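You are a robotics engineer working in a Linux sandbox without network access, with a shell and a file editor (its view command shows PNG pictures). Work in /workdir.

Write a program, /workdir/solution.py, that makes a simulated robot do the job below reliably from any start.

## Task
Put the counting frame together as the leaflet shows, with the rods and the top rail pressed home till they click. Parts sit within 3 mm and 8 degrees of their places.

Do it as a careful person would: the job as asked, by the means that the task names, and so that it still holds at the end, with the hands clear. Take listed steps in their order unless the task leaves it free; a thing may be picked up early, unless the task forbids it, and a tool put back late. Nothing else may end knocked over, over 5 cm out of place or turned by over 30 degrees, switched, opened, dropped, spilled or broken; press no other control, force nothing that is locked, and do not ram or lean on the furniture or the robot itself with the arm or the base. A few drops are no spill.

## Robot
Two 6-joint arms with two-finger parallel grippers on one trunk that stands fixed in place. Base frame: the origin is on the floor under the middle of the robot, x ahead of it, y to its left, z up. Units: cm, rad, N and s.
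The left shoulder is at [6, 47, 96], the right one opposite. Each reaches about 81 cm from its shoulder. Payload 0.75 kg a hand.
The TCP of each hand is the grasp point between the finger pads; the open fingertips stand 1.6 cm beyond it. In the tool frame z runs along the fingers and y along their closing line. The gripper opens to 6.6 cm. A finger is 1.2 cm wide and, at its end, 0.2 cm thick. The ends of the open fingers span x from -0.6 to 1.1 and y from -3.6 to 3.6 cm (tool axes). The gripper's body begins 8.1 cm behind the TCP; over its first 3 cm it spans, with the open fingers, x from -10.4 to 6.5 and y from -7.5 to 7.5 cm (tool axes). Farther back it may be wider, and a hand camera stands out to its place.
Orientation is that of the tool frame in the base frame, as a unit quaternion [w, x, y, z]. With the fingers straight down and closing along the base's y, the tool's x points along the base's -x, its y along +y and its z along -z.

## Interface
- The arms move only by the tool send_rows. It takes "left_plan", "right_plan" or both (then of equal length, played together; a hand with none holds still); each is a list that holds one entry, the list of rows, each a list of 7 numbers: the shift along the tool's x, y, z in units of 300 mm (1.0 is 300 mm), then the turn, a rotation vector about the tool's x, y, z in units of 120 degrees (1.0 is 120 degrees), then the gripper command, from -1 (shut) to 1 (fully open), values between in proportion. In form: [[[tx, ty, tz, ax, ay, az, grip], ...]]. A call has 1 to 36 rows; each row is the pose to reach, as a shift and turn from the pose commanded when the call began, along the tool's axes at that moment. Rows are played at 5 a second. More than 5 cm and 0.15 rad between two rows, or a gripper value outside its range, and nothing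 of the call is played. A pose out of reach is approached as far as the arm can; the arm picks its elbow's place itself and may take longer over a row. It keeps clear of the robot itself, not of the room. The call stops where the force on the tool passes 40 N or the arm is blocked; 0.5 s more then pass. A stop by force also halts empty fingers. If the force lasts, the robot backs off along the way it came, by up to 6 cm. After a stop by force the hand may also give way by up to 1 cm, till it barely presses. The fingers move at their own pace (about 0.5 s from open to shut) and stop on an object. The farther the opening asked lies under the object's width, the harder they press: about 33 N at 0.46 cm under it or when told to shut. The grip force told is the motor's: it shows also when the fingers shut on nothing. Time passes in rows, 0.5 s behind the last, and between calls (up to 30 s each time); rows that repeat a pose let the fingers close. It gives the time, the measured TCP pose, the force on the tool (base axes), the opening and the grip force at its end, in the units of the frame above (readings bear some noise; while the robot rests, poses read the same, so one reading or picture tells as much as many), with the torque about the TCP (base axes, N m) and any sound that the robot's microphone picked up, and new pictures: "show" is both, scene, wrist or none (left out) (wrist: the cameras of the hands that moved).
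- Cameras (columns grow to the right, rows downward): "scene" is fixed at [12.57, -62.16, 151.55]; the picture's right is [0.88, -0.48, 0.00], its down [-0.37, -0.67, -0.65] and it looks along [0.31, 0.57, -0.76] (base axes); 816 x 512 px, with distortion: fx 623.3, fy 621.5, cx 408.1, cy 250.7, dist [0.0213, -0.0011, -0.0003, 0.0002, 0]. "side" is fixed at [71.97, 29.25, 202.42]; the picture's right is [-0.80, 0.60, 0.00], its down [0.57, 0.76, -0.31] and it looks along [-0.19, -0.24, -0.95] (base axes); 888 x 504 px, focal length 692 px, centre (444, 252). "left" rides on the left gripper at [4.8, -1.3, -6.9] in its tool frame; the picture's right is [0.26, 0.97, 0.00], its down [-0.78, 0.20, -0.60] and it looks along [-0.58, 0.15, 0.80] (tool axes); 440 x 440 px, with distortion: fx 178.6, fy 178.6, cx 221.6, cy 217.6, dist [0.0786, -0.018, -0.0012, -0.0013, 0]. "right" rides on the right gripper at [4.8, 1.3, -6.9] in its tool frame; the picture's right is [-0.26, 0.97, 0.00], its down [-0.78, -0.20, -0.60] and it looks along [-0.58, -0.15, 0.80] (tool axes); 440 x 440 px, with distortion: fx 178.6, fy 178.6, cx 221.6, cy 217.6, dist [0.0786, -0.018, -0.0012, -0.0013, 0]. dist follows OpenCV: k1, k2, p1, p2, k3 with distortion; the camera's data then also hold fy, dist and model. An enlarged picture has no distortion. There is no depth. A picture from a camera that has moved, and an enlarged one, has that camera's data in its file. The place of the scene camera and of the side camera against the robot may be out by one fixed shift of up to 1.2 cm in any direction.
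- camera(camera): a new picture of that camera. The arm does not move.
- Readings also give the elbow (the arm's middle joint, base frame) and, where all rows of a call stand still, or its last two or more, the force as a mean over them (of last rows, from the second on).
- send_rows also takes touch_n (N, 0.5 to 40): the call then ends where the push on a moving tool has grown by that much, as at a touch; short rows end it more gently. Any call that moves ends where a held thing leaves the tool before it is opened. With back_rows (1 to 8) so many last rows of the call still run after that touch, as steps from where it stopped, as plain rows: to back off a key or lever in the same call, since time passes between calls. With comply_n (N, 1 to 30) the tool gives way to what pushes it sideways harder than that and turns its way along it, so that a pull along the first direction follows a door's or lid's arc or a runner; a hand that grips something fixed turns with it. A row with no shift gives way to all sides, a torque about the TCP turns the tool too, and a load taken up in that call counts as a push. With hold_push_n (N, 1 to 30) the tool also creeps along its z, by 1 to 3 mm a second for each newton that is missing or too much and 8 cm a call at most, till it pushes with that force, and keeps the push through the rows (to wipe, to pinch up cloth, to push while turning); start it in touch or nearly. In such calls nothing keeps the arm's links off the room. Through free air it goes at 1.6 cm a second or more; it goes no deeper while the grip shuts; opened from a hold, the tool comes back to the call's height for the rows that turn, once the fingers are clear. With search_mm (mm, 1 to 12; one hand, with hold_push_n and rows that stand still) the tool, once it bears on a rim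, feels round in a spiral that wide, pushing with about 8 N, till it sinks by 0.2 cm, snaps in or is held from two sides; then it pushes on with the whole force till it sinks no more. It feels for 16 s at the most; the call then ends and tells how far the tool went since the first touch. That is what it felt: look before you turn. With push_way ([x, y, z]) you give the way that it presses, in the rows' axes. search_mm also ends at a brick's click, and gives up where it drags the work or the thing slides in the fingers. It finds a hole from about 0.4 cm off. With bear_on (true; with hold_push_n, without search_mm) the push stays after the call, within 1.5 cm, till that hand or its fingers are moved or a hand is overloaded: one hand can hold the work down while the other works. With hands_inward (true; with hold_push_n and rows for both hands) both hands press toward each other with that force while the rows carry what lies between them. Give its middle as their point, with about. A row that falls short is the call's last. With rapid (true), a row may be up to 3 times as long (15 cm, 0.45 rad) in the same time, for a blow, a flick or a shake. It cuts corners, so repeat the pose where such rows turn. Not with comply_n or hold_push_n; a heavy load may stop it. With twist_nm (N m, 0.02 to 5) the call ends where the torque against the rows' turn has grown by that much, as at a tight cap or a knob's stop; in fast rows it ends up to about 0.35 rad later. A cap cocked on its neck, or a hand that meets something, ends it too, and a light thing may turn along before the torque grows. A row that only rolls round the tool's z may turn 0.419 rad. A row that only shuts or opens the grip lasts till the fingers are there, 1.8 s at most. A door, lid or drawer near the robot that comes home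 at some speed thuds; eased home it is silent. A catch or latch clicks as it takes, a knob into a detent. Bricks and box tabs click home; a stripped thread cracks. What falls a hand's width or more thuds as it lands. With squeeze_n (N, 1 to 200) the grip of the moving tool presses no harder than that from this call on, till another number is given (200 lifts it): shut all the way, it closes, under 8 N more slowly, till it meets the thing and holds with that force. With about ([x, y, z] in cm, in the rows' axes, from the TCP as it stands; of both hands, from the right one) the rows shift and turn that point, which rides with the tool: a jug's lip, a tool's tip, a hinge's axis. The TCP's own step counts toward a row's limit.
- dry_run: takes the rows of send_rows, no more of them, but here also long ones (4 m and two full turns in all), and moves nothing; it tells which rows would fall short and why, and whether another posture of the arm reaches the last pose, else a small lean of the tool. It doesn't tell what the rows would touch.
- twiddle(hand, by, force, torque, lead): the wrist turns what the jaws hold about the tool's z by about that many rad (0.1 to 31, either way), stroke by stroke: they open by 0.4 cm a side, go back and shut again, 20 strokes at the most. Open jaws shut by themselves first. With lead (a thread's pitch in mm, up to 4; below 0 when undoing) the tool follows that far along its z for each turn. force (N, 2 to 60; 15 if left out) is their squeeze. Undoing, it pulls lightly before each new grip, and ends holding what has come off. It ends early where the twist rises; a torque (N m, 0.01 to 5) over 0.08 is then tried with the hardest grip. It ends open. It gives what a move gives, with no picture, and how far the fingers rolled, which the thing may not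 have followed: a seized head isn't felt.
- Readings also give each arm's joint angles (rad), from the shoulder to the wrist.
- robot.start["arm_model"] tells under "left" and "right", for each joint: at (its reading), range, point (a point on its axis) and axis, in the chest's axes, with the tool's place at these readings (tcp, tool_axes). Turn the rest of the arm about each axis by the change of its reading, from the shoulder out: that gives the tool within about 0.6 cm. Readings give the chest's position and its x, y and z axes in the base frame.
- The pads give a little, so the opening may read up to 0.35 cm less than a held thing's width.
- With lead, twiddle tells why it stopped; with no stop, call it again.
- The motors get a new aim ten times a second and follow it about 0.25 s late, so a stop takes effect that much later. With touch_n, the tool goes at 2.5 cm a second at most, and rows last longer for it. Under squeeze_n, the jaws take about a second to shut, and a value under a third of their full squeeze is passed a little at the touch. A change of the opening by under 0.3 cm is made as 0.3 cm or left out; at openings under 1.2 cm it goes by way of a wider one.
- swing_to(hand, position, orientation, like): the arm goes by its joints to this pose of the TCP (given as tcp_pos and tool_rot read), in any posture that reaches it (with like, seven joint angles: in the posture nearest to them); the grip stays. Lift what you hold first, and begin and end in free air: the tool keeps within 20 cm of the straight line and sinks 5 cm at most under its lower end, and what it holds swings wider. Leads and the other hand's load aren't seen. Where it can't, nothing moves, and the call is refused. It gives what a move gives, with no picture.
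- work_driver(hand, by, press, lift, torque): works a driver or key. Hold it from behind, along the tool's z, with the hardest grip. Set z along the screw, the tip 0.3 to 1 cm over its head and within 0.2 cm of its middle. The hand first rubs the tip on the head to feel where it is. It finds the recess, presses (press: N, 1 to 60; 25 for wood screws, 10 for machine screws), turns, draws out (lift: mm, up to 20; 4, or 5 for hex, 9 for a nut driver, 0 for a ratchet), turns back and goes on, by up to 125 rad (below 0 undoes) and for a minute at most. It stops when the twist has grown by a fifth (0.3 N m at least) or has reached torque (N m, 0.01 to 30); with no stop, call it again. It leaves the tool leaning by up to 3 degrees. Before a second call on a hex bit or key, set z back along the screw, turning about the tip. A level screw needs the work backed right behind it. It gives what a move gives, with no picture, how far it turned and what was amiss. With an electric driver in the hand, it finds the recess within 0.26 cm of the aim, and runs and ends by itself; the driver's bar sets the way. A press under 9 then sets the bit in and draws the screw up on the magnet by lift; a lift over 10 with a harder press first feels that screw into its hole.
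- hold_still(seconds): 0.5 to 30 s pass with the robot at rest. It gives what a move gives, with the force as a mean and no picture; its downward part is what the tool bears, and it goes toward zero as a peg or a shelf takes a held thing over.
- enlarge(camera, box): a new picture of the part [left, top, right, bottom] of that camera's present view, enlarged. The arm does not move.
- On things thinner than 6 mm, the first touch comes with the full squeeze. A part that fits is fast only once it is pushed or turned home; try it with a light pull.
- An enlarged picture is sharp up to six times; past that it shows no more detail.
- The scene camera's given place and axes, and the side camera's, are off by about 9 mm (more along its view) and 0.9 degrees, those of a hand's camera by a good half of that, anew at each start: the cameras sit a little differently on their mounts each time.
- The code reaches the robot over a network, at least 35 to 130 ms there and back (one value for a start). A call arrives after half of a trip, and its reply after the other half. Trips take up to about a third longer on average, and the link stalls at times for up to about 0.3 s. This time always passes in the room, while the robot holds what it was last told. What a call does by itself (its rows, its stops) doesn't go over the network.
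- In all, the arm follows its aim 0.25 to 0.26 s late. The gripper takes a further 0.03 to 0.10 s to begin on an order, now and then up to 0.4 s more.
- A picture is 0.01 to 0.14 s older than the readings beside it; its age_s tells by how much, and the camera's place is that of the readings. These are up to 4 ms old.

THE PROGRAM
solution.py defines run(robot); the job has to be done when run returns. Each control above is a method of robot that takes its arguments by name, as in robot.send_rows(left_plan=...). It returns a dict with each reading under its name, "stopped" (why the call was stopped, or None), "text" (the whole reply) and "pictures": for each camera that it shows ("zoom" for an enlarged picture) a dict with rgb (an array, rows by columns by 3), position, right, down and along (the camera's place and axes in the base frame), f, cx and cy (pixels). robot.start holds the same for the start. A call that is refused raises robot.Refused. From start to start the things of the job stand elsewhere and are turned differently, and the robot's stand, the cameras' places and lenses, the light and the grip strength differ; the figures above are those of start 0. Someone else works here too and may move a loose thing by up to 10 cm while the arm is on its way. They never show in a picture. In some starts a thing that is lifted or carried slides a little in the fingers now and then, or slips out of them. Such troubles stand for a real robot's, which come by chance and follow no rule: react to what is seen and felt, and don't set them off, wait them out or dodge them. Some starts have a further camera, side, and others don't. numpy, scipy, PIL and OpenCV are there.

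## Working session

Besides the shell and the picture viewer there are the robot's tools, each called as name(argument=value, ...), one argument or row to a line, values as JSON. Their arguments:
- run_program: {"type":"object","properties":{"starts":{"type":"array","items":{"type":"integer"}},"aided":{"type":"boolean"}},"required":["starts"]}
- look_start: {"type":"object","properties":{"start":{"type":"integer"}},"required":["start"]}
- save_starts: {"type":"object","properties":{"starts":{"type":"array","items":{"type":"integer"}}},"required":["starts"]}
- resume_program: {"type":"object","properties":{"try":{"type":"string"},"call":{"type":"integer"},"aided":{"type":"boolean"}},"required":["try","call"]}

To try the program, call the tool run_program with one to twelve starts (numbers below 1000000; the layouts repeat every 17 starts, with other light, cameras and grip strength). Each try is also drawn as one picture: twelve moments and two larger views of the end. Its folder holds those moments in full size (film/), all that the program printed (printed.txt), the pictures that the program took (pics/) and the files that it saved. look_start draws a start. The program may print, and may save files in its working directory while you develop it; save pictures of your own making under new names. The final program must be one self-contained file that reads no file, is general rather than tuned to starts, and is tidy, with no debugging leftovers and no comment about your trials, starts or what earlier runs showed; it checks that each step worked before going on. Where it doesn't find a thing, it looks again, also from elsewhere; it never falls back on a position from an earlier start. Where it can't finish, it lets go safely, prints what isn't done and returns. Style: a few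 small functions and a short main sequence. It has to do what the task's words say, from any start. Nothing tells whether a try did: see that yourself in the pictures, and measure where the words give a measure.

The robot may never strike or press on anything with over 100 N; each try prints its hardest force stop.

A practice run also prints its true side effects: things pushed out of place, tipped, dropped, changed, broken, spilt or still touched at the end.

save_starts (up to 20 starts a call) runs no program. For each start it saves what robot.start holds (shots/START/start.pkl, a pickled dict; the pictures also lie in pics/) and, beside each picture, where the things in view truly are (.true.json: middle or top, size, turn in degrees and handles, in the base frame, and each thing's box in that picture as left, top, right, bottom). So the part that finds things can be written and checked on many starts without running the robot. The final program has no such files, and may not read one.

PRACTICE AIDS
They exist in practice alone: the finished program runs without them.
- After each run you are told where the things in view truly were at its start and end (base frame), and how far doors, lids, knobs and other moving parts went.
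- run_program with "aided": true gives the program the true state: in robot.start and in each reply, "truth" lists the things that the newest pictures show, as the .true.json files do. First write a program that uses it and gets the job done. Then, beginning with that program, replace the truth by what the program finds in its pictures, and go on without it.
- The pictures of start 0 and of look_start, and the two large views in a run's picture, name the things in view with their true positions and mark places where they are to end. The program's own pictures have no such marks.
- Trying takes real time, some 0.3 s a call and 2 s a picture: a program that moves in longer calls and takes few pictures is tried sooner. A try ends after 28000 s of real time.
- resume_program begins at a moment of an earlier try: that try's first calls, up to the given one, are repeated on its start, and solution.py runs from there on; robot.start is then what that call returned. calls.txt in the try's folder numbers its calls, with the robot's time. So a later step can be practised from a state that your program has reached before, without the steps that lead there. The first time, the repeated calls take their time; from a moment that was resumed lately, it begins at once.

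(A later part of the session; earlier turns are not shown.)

View /workdir/my/m.png

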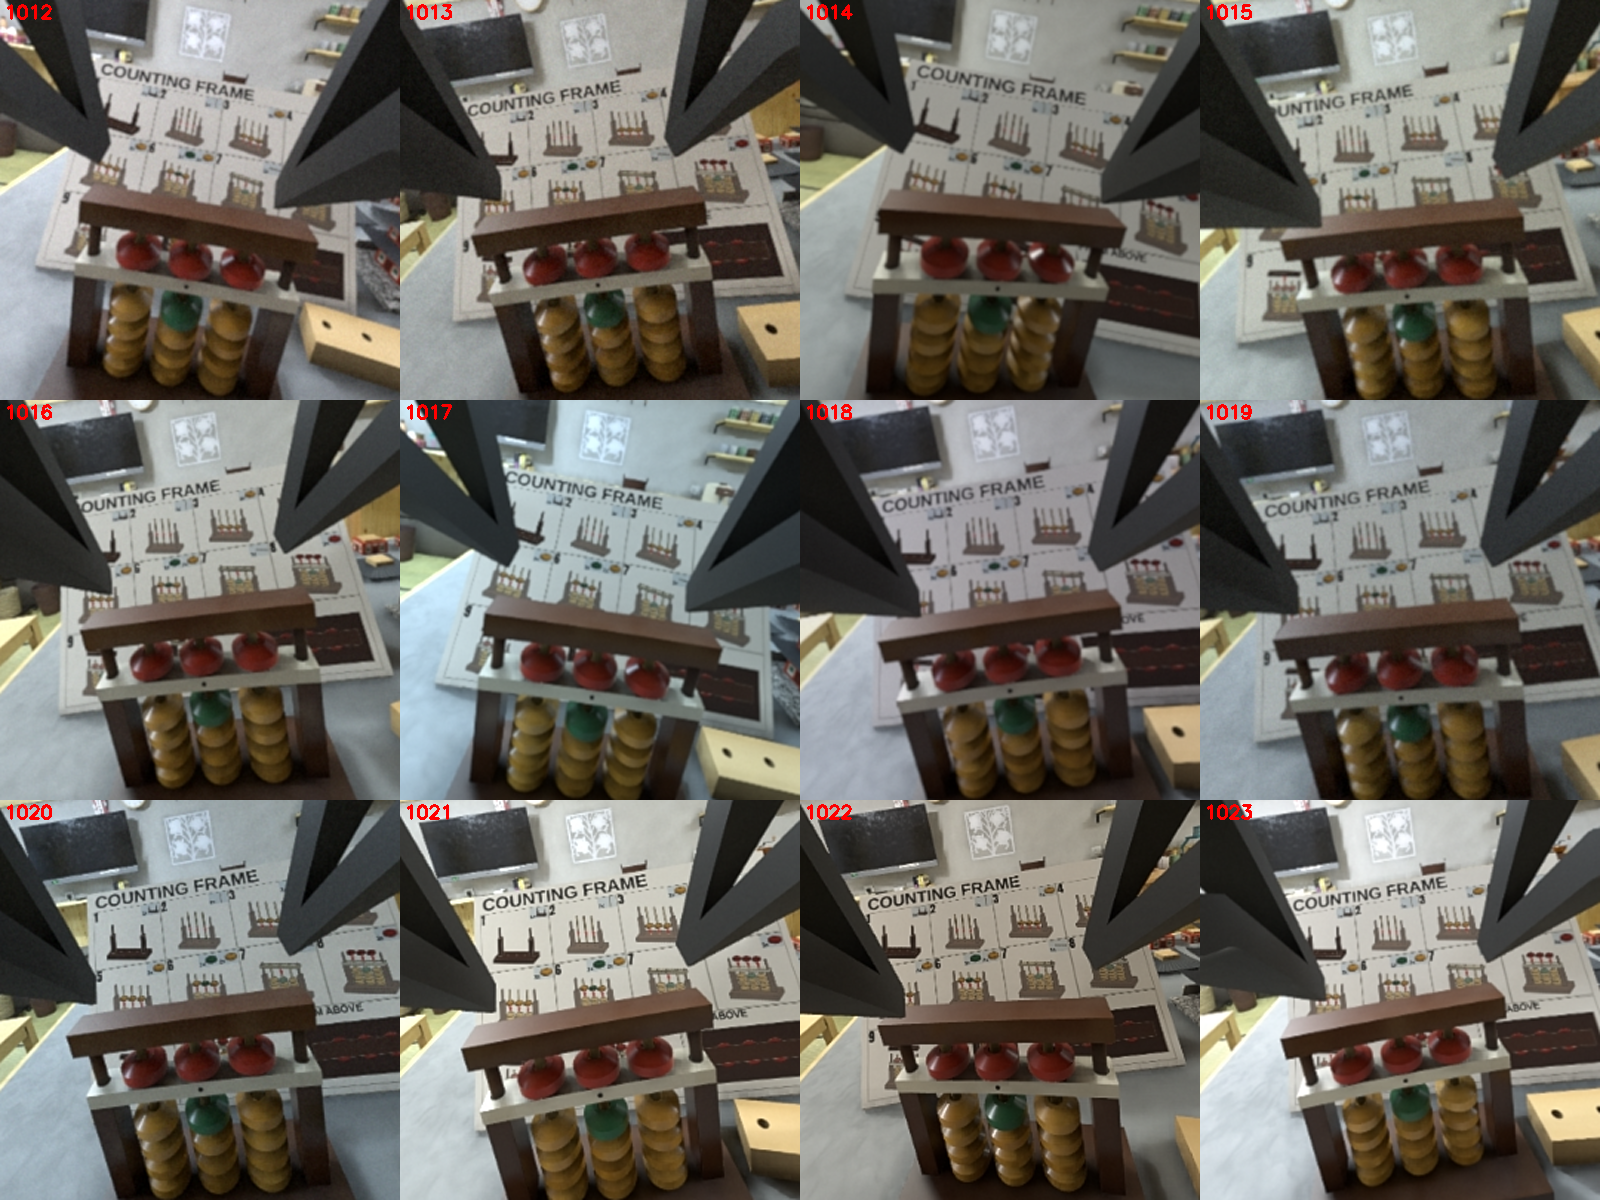

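View /workdir/my/m_end.png

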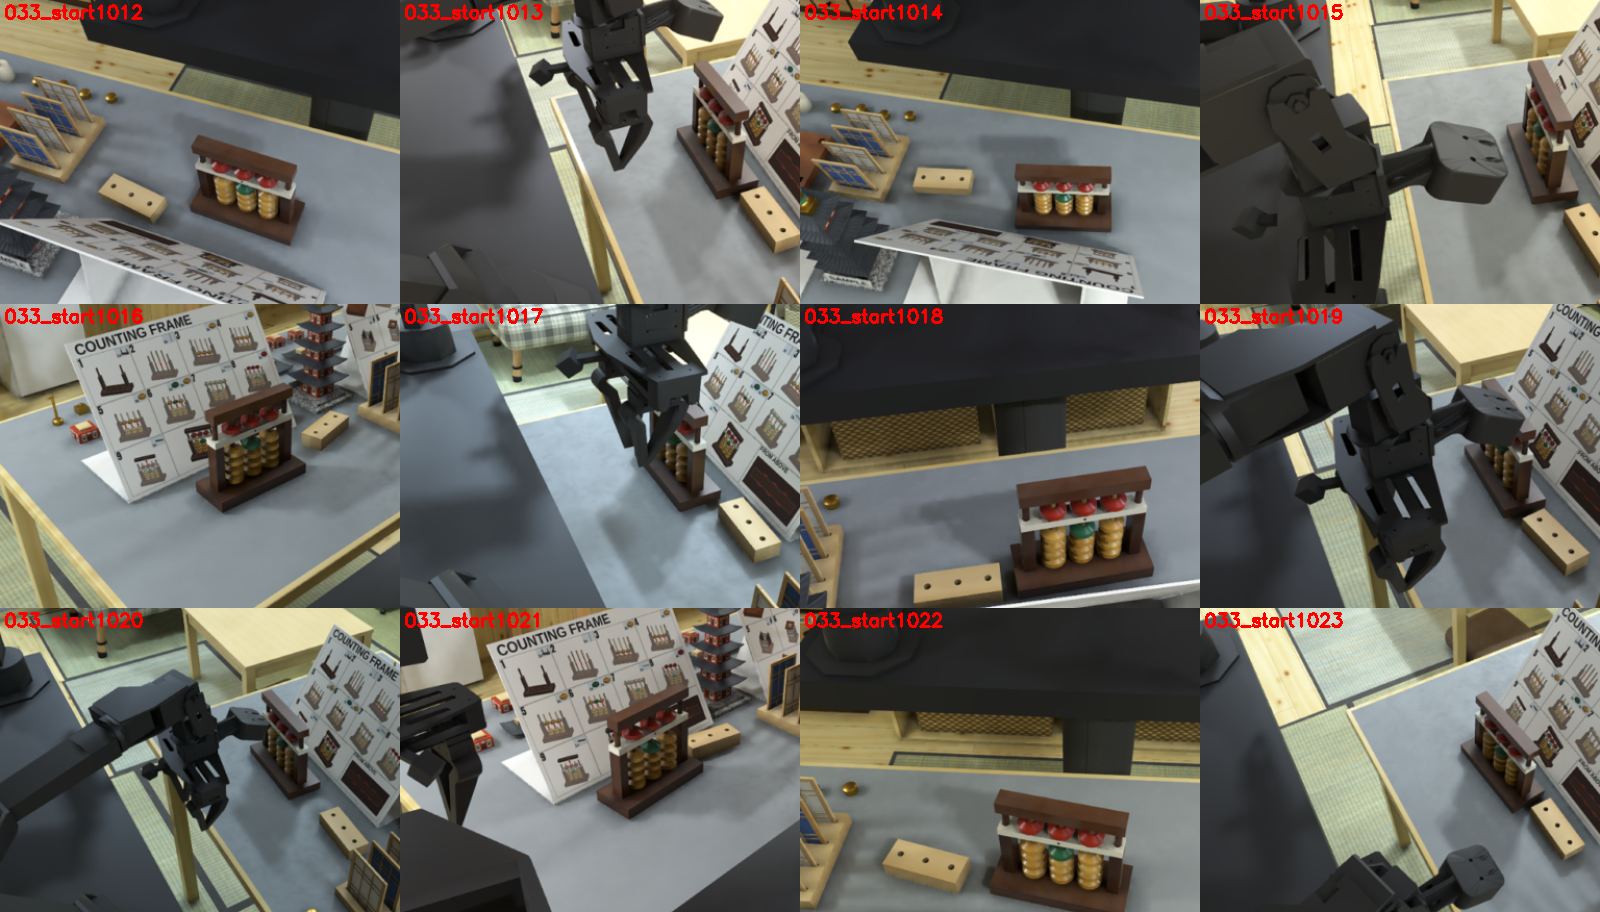

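```bash
cd /workdir && ls -la solution.py && wc -l solution.py && md5sum solution.py && python -m py_compile solution.py && echo compiled && grep -nE "open\(|truth|pickle|imwrite|\.save\(|np\.load" solution.py; ls; ls -d */ | head -50
```

```text
-rw-r--r-- 1 agent agent 68273 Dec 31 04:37 solution.py
1404 solution.py
b8168bde0ba9d8f04becf5ec891b551a  solution.py
compiled
__pycache__
my
pics
runs
shots
solution.py
start0
__pycache__/
my/
pics/
runs/
shots/
start0/
```

run_program(
  starts=[1024,1025,1026,1027,1028],
)

```text
start 1024: the program ran to its end; ended at 1176 s after 788 calls; force stops 0; side effects: none; picture: runs/034_start1024/film.png
truly, at the start (base frame, cm): counting frame stand middle [48.7, -16.2, 81.6], turned -88.0 degrees; yellow counting bead middle [26.4, 8.6, 73.9], turned 69.0 degrees; yellow counting bead middle [24.7, -19.2, 73.9], turned -51.0 degrees; yellow counting bead middle [45.2, 0.9, 73.9], turned 2.0 degrees; yellow counting bead middle [28.2, 1.8, 73.9], turned -62.0 degrees; red counting bead middle [36.1, 12.1, 73.9], turned -162.0 degrees; yellow counting bead middle [35.3, -38.5, 73.9], turned -178.0 degrees; yellow counting bead middle [43.7, 13.3, 73.9], turned -104.0 degrees; yellow counting bead middle [52.3, 15.6, 73.9], turned -122.0 degrees; green counting bead middle [34.7, -44.8, 73.9], turned -42.0 degrees; red counting bead middle [30.1, -26.3, 73.9], turned -99.0 degrees; yellow counting bead middle [51.0, 6.2, 73.9], turned -161.0 degrees; yellow counting bead middle [29.6, 16.6, 73.9], turned 41.0 degrees; yellow counting bead middle [42.5, -32.3, 73.9], turned -84.0 degrees; yellow counting bead middle [36.3, -29.1, 73.9], turned 102.0 degrees; red counting bead middle [36.9, 0.9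, 73.9], turned 8.0 degrees
truly, at the end (base frame, cm): counting frame stand middle [48.8, -16.2, 81.6], turned -87.0 degrees; yellow counting bead middle [49.0, -20.4, 78.2], turned 40.0 degrees; yellow counting bead middle [48.8, -16.2, 76.3], turned 177.0 degrees; yellow counting bead middle [48.6, -12.0, 80.1], turned 36.0 degrees; yellow counting bead middle [48.8, -16.1, 78.2], turned -130.0 degrees; red counting bead middle [49.0, -20.4, 86.7], turned -170.0 degrees; yellow counting bead middle [48.6, -11.9, 76.3], turned -96.0 degrees; yellow counting bead middle [48.6, -12.0, 82.0], turned -116.0 degrees; yellow counting bead middle [49.0, -20.4, 82.0], turned -56.0 degrees; green counting bead middle [48.8, -16.2, 82.0], turned 52.0 degrees; red counting bead middle [48.6, -12.0, 86.7], turned -155.0 degrees; yellow counting bead middle [49.0, -20.4, 80.1], turned 162.0 degrees; yellow counting bead middle [48.8, -16.1, 80.1], turned 16.0 degrees; yellow counting bead middle [48.6, -12.0, 78.2], turned -47.0 degrees; yellow counting bead middle [49.0, -20.4, 76.3], turned 173.0 degrees; red counting bead middle [48.8, -16.2, 86.7], turned -29.0 degrees
Trying again: the bead isn't where it was

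start 1025: the program ran to its end; ended at 1237 s after 775 calls; force stops 0; side effects: none; picture: runs/034_start1025/film.png
truly, at the start (base frame, cm): counting frame stand middle [57.6, -6.2, 81.6], turned -77.0 degrees; yellow counting bead middle [46.3, 3.0, 73.9], turned -1.0 degrees; yellow counting bead middle [52.7, -33.7, 73.9], turned -43.0 degrees; yellow counting bead middle [59.7, 11.2, 73.9], turned 85.0 degrees; yellow counting bead middle [56.1, 18.7, 73.9], turned -68.0 degrees; red counting bead middle [49.2, 25.2, 73.9], turned 18.0 degrees; yellow counting bead middle [43.4, -23.9, 73.9], turned -28.0 degrees; yellow counting bead middle [40.3, 25.8, 73.9], turned 124.0 degrees; yellow counting bead middle [47.3, 9.1, 73.9], turned 74.0 degrees; green counting bead middle [49.6, -23.7, 73.9], turned 76.0 degrees; red counting bead middle [36.9, -31.9, 73.9], turned -134.0 degrees; yellow counting bead middle [63.8, 23.0, 73.9], turned 155.0 degrees; yellow counting bead middle [37.7, 8.9, 73.9], turned -5.0 degrees; yellow counting bead middle [44.1, -31.7, 73.9], turned 66.0 degrees; yellow counting bead middle [36.7, -20.4, 73.9], turned -71.0 degrees; red counting bead middle [40.6, 14.7, 73.9], turned 103.0 degrees
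truly, at the end (base frame, cm): counting frame stand middle [57.7, -6.2, 81.6], turned -78.0 degrees; yellow counting bead middle [58.6, -10.3, 78.2], turned 48.0 degrees; yellow counting bead middle [56.8, -2.1, 78.2], turned 45.0 degrees; yellow counting bead middle [58.6, -10.3, 82.0], turned 149.0 degrees; yellow counting bead middle [58.6, -10.3, 80.1], turned -27.0 degrees; red counting bead middle [58.6, -10.3, 86.7], turned -44.0 degrees; yellow counting bead middle [58.6, -10.3, 76.3], turned 7.0 degrees; yellow counting bead middle [56.8, -2.1, 80.1], turned 114.0 degrees; yellow counting bead middle [57.6, -6.2, 80.1], turned 80.0 degrees; green counting bead middle [57.6, -6.2, 82.0], turned 70.0 degrees; red counting bead middle [56.8, -2.1, 86.7], turned -135.0 degrees; yellow counting bead middle [56.8, -2.1, 82.0], turned 89.0 degrees; yellow counting bead middle [57.7, -6.2, 78.2], turned -22.0 degrees; yellow counting bead middle [57.7, -6.3, 76.3], turned 131.0 degrees; yellow counting bead middle [56.8, -2.2, 76.3], turned -71.0 degrees; red counting bead middle [57.7, -6.3, 86.7], turned 100.0 degrees

start 1026: the program ran to its end; ended at 1282 s after 802 calls; force stops 0; side effects: none; picture: runs/034_start1026/film.png
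truly, at the start (base frame, cm): counting frame stand middle [54.4, -0.1, 81.6], turned -83.0 degrees; yellow counting bead middle [41.7, 27.9, 73.9], turned 74.0 degrees; yellow counting bead middle [49.2, -21.1, 73.9], turned 65.0 degrees; yellow counting bead middle [51.8, 30.5, 73.9], turned 116.0 degrees; yellow counting bead middle [39.9, 19.6, 73.9], turned -134.0 degrees; red counting bead middle [69.9, 24.2, 73.9], turned -17.0 degrees; yellow counting bead middle [49.9, -30.4, 73.9], turned -98.0 degrees; yellow counting bead middle [33.1, 30.4, 73.9], turned 140.0 degrees; yellow counting bead middle [37.7, 12.8, 73.9], turned -40.0 degrees; green counting bead middle [31.7, -23.7, 73.9], turned 119.0 degrees; red counting bead middle [41.8, -31.0, 73.9], turned -137.0 degrees; yellow counting bead middle [58.4, 29.5, 73.9], turned 101.0 degrees; yellow counting bead middle [32.1, 22.2, 73.9], turned -120.0 degrees; yellow counting bead middle [40.5, -18.5, 73.9], turned 160.0 degrees; yellow counting bead middle [34.6, -17.0, 73.9], turned 100.0 degrees; red counting bead middle [52.2, 15.4, 73.9], turned 77.0 degrees
truly, at the end (base frame, cm): counting frame stand middle [54.4, -0.2, 81.6], turned -83.0 degrees; yellow counting bead middle [53.9, 4.0, 78.2], turned 54.0 degrees; yellow counting bead middle [54.9, -4.3, 82.0], turned 143.0 degrees; yellow counting bead middle [54.4, -0.2, 80.1], turned 54.0 degrees; yellow counting bead middle [54.4, -0.1, 78.2], turned -156.0 degrees; red counting bead middle [54.9, -4.3, 86.7], turned -60.0 degrees; yellow counting bead middle [54.9, -4.3, 80.1], turned 23.0 degrees; yellow counting bead middle [54.0, 4.1, 76.3], turned 132.0 degrees; yellow counting bead middle [54.0, 4.1, 80.1], turned -50.0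 degrees; green counting bead middle [54.4, -0.2, 82.0], turned 163.0 degrees; red counting bead middle [54.5, -0.1, 86.7], turned -48.0 degrees; yellow counting bead middle [53.9, 4.0, 82.0], turned 30.0 degrees; yellow counting bead middle [54.4, -0.1, 76.3], turned -112.0 degrees; yellow counting bead middle [54.9, -4.4, 78.2], turned -164.0 degrees; yellow counting bead middle [54.8, -4.3, 76.3], turned 149.0 degrees; red counting bead middle [54.0, 4.0, 86.7], turned 22.0 degrees
Trying again: the bead isn't where it was

start 1027: the program ran to its end; ended at 1266 s after 798 calls; force stops 0; side effects: none; picture: runs/034_start1027/film.png
truly, at the start (base frame, cm): counting frame stand middle [53.5, -4.9, 81.6], turned -92.0 degrees; yellow counting bead middle [34.2, -2.8, 73.9], turned 26.0 degrees; yellow counting bead middle [40.6, -34.4, 73.9], turned -163.0 degrees; yellow counting bead middle [53.3, 10.6, 73.9], turned -13.0 degrees; yellow counting bead middle [41.2, 17.1, 73.9], turned -5.0 degrees; red counting bead middle [66.6, 12.3, 73.9], turned 84.0 degrees; yellow counting bead middle [47.7, -30.3, 73.9], turned 75.0 degrees; yellow counting bead middle [35.0, 23.2, 73.9], turned 117.0 degrees; yellow counting bead middle [40.0, 10.6, 73.9], turned 85.0 degrees; green counting bead middle [38.7, -41.2, 73.9], turned 115.0 degrees; red counting bead middle [53.9, -41.2, 73.9], turned -97.0 degrees; yellow counting bead middle [41.2, 4.7, 73.9], turned -58.0 degrees; yellow counting bead middle [33.2, 10.5, 73.9], turned 129.0 degrees; yellow counting bead middle [47.4, -23.9, 73.9], turned -2.0 degrees; yellow counting bead middle [31.6, -35.4, 73.9], turned 38.0 degrees; red counting bead middle [58.9, 18.9, 73.9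], turned 160.0 degrees
truly, at the end (base frame, cm): counting frame stand middle [53.4, -4.9, 81.6], turned -92.0 degrees; yellow counting bead middle [53.4, -4.9, 78.2], turned -11.0 degrees; yellow counting bead middle [53.3, -4.9, 76.3], turned -122.0 degrees; yellow counting bead middle [53.3, -9.1, 82.0], turned 21.0 degrees; yellow counting bead middle [53.6, -0.7, 82.0], turned -25.0 degrees; red counting bead middle [53.3, -9.1, 86.7], turned 45.0 degrees; yellow counting bead middle [53.2, -9.1, 76.3], turned 85.0 degrees; yellow counting bead middle [53.3, -9.1, 80.1], turned 110.0 degrees; yellow counting bead middle [53.3, -4.9, 80.1], turned 85.0 degrees; green counting bead middle [53.4, -4.9, 82.0], turned 171.0 degrees; red counting bead middle [53.7, -0.7, 86.7], turned 43.0 degrees; yellow counting bead middle [53.2, -9.1, 78.2], turned -73.0 degrees; yellow counting bead middle [53.6, -0.7, 80.1], turned 124.0 degrees; yellow counting bead middle [53.6, -0.7, 78.2], turned -2.0 degrees; yellow counting bead middle [53.6, -0.7, 76.3], turned 120.0 degrees; red counting bead middle [53.4, -4.9, 86.7], turned 95.0 degrees
Trying again: the bead isn't where it was

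start 1028: the program ran to its end; ended at 1266 s after 767 calls; force stops 0; side effects: none; picture: runs/034_start1028/film.png
truly, at the start (base frame, cm): counting frame stand middle [45.1, -3.0, 81.6], turned -91.0 degrees; yellow counting bead middle [47.0, 13.1, 73.9], turned -12.0 degrees; yellow counting bead middle [31.4, -13.4, 73.9], turned 69.0 degrees; yellow counting bead middle [37.5, 18.1, 73.9], turned -174.0 degrees; yellow counting bead middle [56.5, 24.0, 73.9], turned 78.0 degrees; red counting bead middle [36.9, 25.3, 73.9], turned -153.0 degrees; yellow counting bead middle [38.1, -26.9, 73.9], turned 56.0 degrees; yellow counting bead middle [23.0, 10.4, 73.9], turned -11.0 degrees; yellow counting bead middle [30.2, 18.1, 73.9], turned 124.0 degrees; green counting bead middle [29.1, -26.8, 73.9], turned -1.0 degrees; red counting bead middle [22.7, -17.4, 73.9], turned 140.0 degrees; yellow counting bead middle [29.2, 8.7, 73.9], turned 170.0 degrees; yellow counting bead middle [23.6, 19.3, 73.9], turned -74.0 degrees; yellow counting bead middle [44.5, -36.3, 73.9], turned -83.0 degrees; yellow counting bead middle [23.4, -27.8, 73.9], turned 10.0 degrees; red counting bead middle [25.2, 26.4, 73.9], turned -94.0 degrees
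truly, at the end (base frame, cm): counting frame stand middle [45.1, -3.0, 81.6], turned -91.0 degrees; yellow counting bead middle [45.3, 1.2, 82.0], turned -75.0 degrees; yellow counting bead middle [45.1, -7.2, 76.3], turned 78.0 degrees; yellow counting bead middle [45.1, -7.1, 80.1], turned -177.0 degrees; yellow counting bead middle [45.1, -7.2, 82.0], turned 55.0 degrees; red counting bead middle [45.0, -7.2, 86.7], turned -167.0 degrees; yellow counting bead middle [45.2, 1.2, 76.3], turned 94.0 degrees; yellow counting bead middle [45.2, 1.3, 78.2], turned -91.0 degrees; yellow counting bead middle [45.1, -3.0, 80.1], turned 125.0 degrees; green counting bead middle [45.2, -3.0, 82.0], turned -22.0 degrees; red counting bead middle [45.2, 1.2, 86.7], turned 61.0 degrees; yellow counting bead middle [45.2, -2.9, 78.2], turned 116.0 degrees; yellow counting bead middle [45.2, 1.2, 80.1], turned -26.0 degrees; yellow counting bead middle [45.1, -2.9, 76.3], turned 54.0 degrees; yellow counting bead middle [45.1, -7.2, 78.2], turned -79.0 degrees; red counting bead middle [45.1, -3.0, 86.7], turned -38.0 degrees
```

```bash
cd /workdir && ls runs/034_start1024 runs/034_start1024/film; for s in 1024 1025 1026 1027 1028; do echo "== $s"; cat runs/034_start$s/printed.txt; echo "clicks:" $(grep -ci click runs/034_start$s/calls.txt); tail -3 runs/034_start$s/calls.txt | cut -c1-200; done; python - <<'E'
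from PIL import Image
for s in range(1024,1029):
    print(s, Image.open(f'/workdir/runs/034_start{s}/film.png').size)
E
```

```text
runs/034_start1024:
calls.txt
film
film.png
pics
printed.txt
solution.py

runs/034_start1024/film:
00_0s.png
01_39s.png
02_101s.png
03_144s.png
04_208s.png
05_296s.png
06_408s.png
07_561s.png
08_770s.png
09_901s.png
10_1054s.png
11_1176s.png
== 1024
Trying again: the bead isn't where it was
clicks: 0
786 1172.5 s send_rows
787 1172.5 s camera
788 1175.8 s send_rows
== 1025
clicks: 0
773 1232.8 s send_rows
774 1232.9 s camera
775 1237.1 s send_rows
== 1026
Trying again: the bead isn't where it was
clicks: 0
800 1277.6 s send_rows
801 1277.6 s camera
802 1281.9 s send_rows
== 1027
Trying again: the bead isn't where it was
clicks: 0
796 1261.5 s send_rows
797 1261.7 s camera
798 1265.8 s send_rows
== 1028
clicks: 0
765 1261.3 s send_rows
766 1261.5 s camera
767 1265.9 s send_rows
1024 (1280, 1000)
1025 (1280, 1000)
1026 (1280, 1000)
1027 (1280, 1000)
1028 (1280, 1000)
```

View /workdir/runs/034_start1024/film.png

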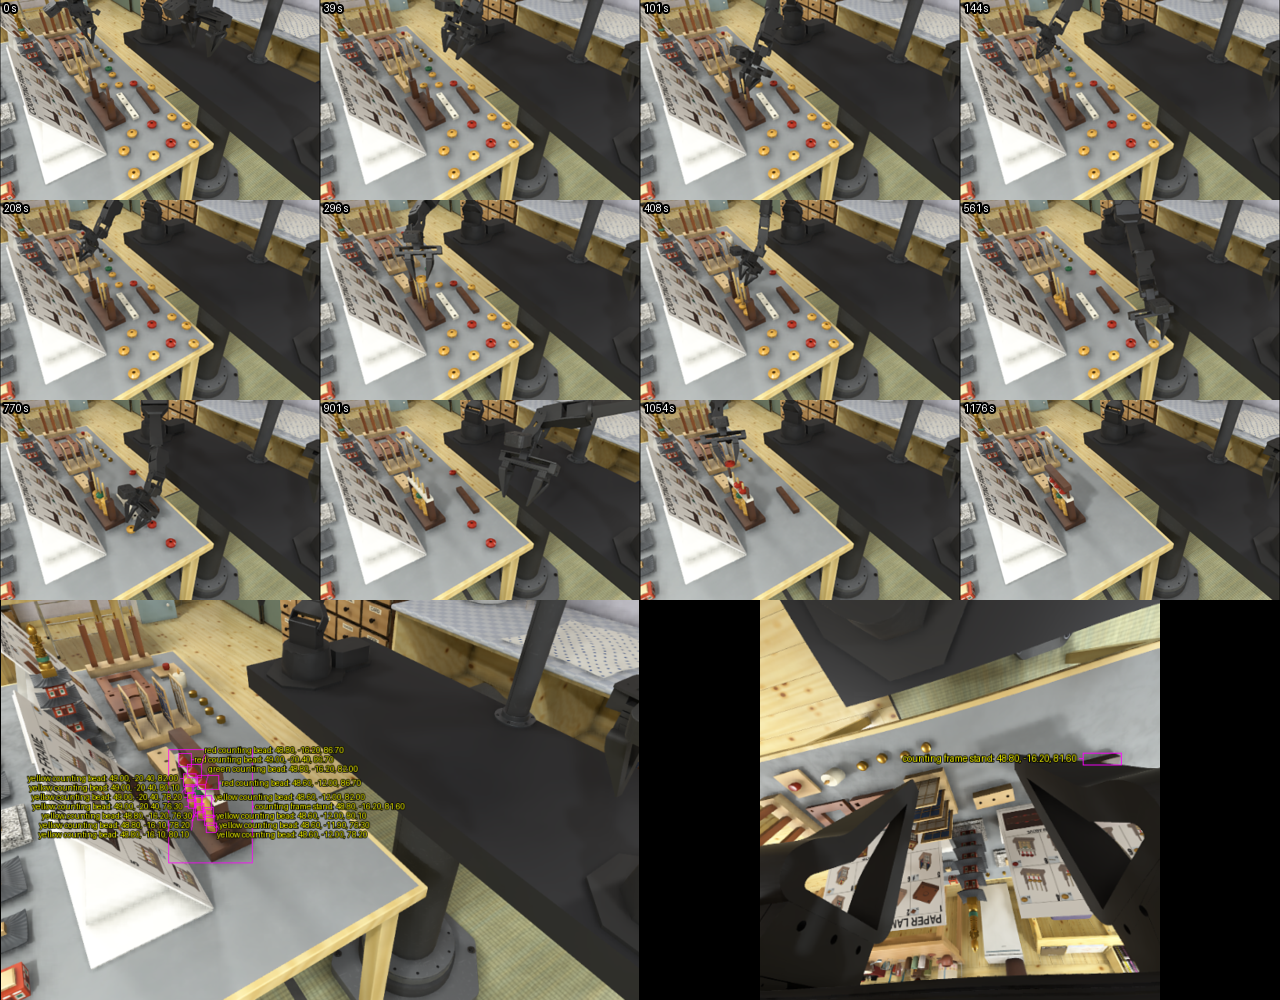

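```bash
cd /workdir && grep -n -i "click" solution.py; sed -n '/^def run(/,$p' solution.py; python - <<'E'
from PIL import Image, ImageDraw
import glob
out=Image.new('RGB',(5*440,440+330))
for i,s in enumerate(range(1024,1029)):
    ps=sorted(glob.glob(f'/workdir/runs/034_start{s}/pics/*.png'))
    ps=[p for p in ps if p.endswith(('left.png','right.png'))]
    print(s,ps[-1])
    im=Image.open(ps[-1]).convert('RGB').resize((440,440))
    ImageDraw.Draw(im).text((4,4),str(s),fill=(255,255,0))
    out.paste(im,(i*440,0))
    f=Image.open(sorted(glob.glob(f'/workdir/runs/034_start{s}/film/*.png'))[-1]).convert('RGB')
    f.thumbnail((440,330))
    out.paste(f,(i*440,440))
out.save('/workdir/my/ends034.png')
E
```

```text
430:        self.opening, self.in_hand, self.clicks, self.adrift = 6.6, np.eye(4), 0, True
491:        self.clicks += "snap" in reply.get("heard", "")
825:    def clicks(self):
826:        return sum(arm.clicks for arm in self.arms)
1255:    """Bears down on a point that rides with the tool, draws it aside and presses ever harder, till something clicks."""
1256:    trim, clicks, target = arm.trim, arm.clicks, arm.tool(arm.goal)
1261:        if arm.clicks > clicks or norm(arm.force) > 34 or norm(miss) > 1.2:
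1349:def see_home(bench, name, colour, seat, clicks):
1350:    """Sees that a part is in its place; it is pressed till it clicks or, if it has no click, lies on its seat."""
1357:        if bench.clicks > clicks if name in ("rod", "rail") else seated:
1378:    clicks = bench.clicks
1387:            see_home(bench, name, colour, seat, clicks)
def run(robot):
    bench, todo = Bench(robot), steps()
    while todo and do_step(bench, *todo[0]):
        todo.pop(0)
    if todo:
        print("Not done:", ", ".join("%s %s" % (colour, name) if colour else name for name, colour, _ in todo))
    try:
        back_off(bench, keep=False)
        bench.park()
    except (Missed, robot.Refused) as trouble:
        print("The hand stays where it is:", trouble)
1024 /workdir/runs/034_start1024/pics/843_right.png
1025 /workdir/runs/034_start1025/pics/829_right.png
1026 /workdir/runs/034_start1026/pics/858_left.png
1027 /workdir/runs/034_start1027/pics/853_right.png
1028 /workdir/runs/034_start1028/pics/821_right.png
```

View /workdir/my/ends034.png

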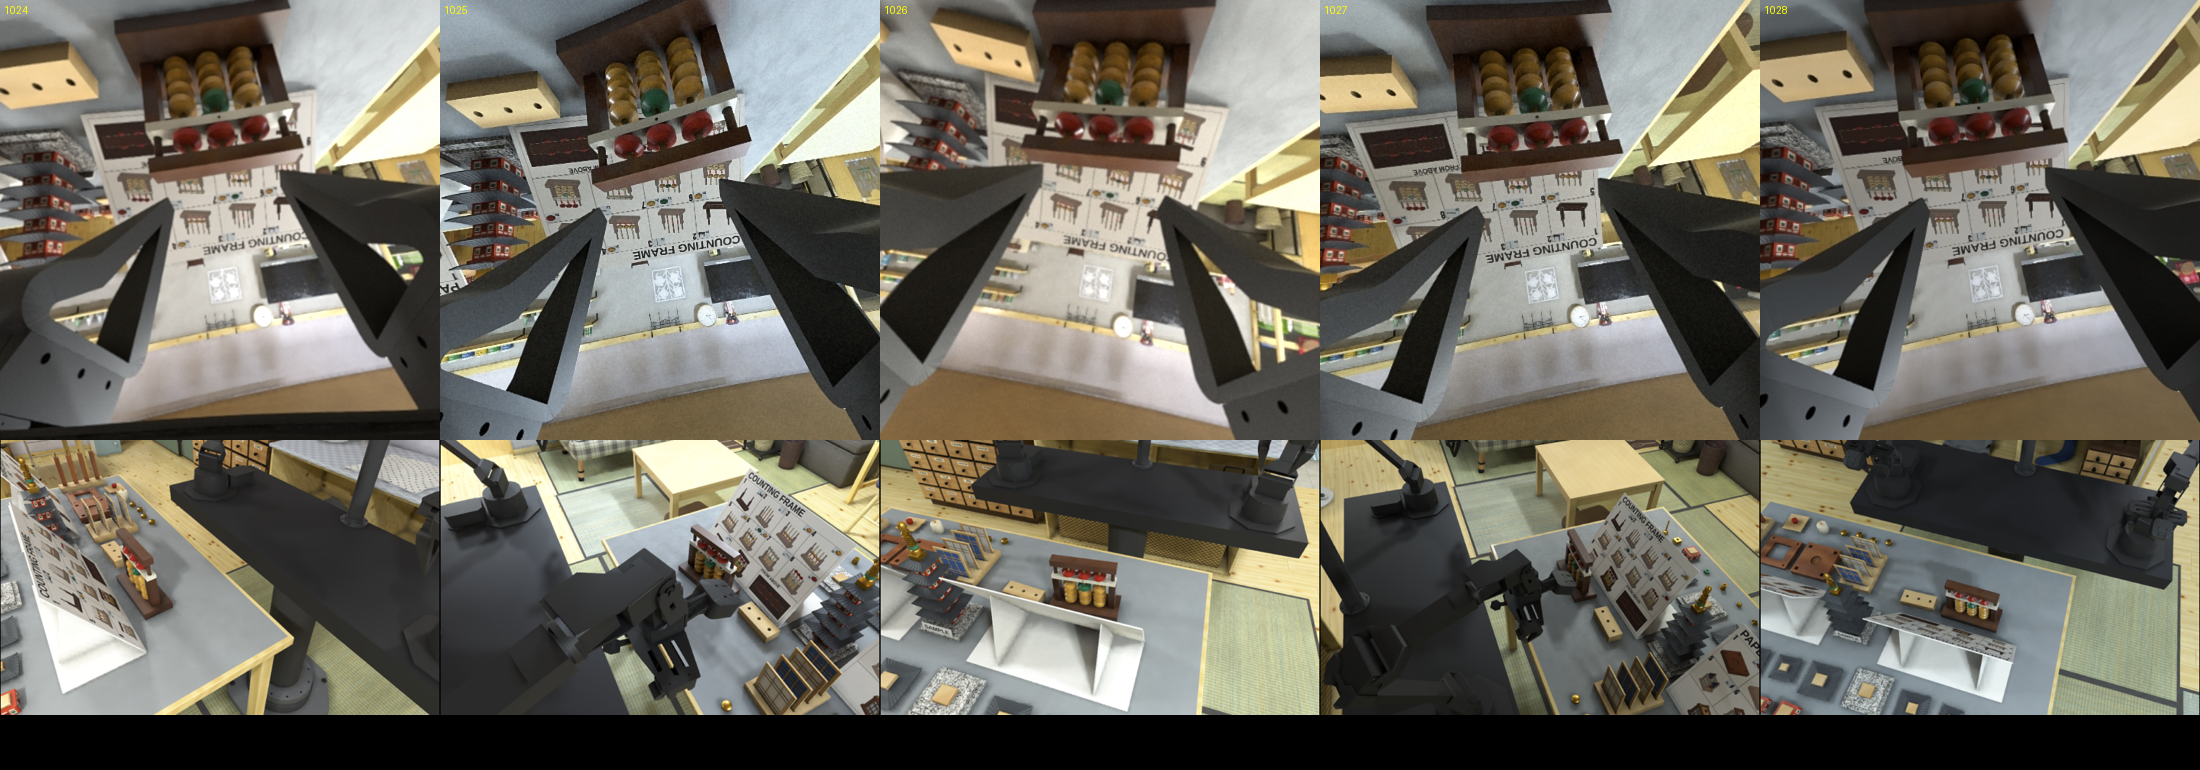

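```bash
cd /workdir && sed -n 1345,1392p solution.py; cmp solution.py runs/034_start1028/solution.py && cmp solution.py runs/033_start1012/solution.py && echo same file; grep -l "Not done" runs/03[34]_start*/printed.txt; for f in runs/03[34]_start*/printed.txt; do [ -s $f ] && { echo $f; cat $f; }; done; true
```

```text
    let_go(arm, *way_back)
    bench.things.remove(thing)


def see_home(bench, name, colour, seat, clicks):
    """Sees that a part is in its place; it is pressed till it clicks or, if it has no click, lies on its seat."""
    for _ in range(5):
        thing = look_for(bench, name, colour, seat)
        if not thing:
            raise Missed("the %s isn't in its place" % name)
        ends = apply(inverse(bench.stand.pose @ seat) @ thing.pose, [[-SPAN, 0, 0], [SPAN, 0, 0]])
        seated = name == "bead" or ends[:, 2].max() < 0.28
        if bench.clicks > clicks if name in ("rod", "rail") else seated:
            thing.pose = bench.stand.pose @ seat
            return
        press_home(bench, thing)
    raise Missed("the %s doesn't go home" % name)


def back_off(bench, keep):
    """Takes the working hand up out of trouble; it keeps its part only if told to and if it still holds it well."""
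    arm = bench.active
    for up in (2.5, 4.5) if arm.tool()[2, 3] < bench.table + 22 else ():
        arm.slide(arm.within_reach(withdrawn(arm.tool(), up, 0)))
    if arm.held and arm.width < 0.3:
        bench.things.remove(arm.held)
        arm.held = None
    if arm.held and not (keep and holds(arm)):
        put_aside(bench, arm)


def do_step(bench, name, colour, seat):
    """Puts a part in its place and sees that it is there; after a mishap it looks round and tries again."""
    clicks = bench.clicks
    for attempt in range(TRIES):
        bench.strict = attempt < 2
        try:
            if attempt or not bench.scenery:
                back_off(bench, keep=attempt % 2 or name == "rod")
                bench.survey()
            if not attempt or bench.active.held or not look_for(bench, name, colour, seat):
                put_on(bench, name, colour, seat)
            see_home(bench, name, colour, seat, clicks)
            return True
        except (Missed, bench.active.robot.Refused) as trouble:
            print("Trying again:", trouble)
    return False

same file
runs/033_start1012/printed.txt
Trying again: the bead isn't where it was
runs/033_start1018/printed.txt
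Trying again: the rail doesn't go on
runs/033_start1019/printed.txt
Trying again: the bead isn't where it was
runs/034_start1024/printed.txt
Trying again: the bead isn't where it was
runs/034_start1026/printed.txt
Trying again: the bead isn't where it was
runs/034_start1027/printed.txt
Trying again: the bead isn't where it was
```

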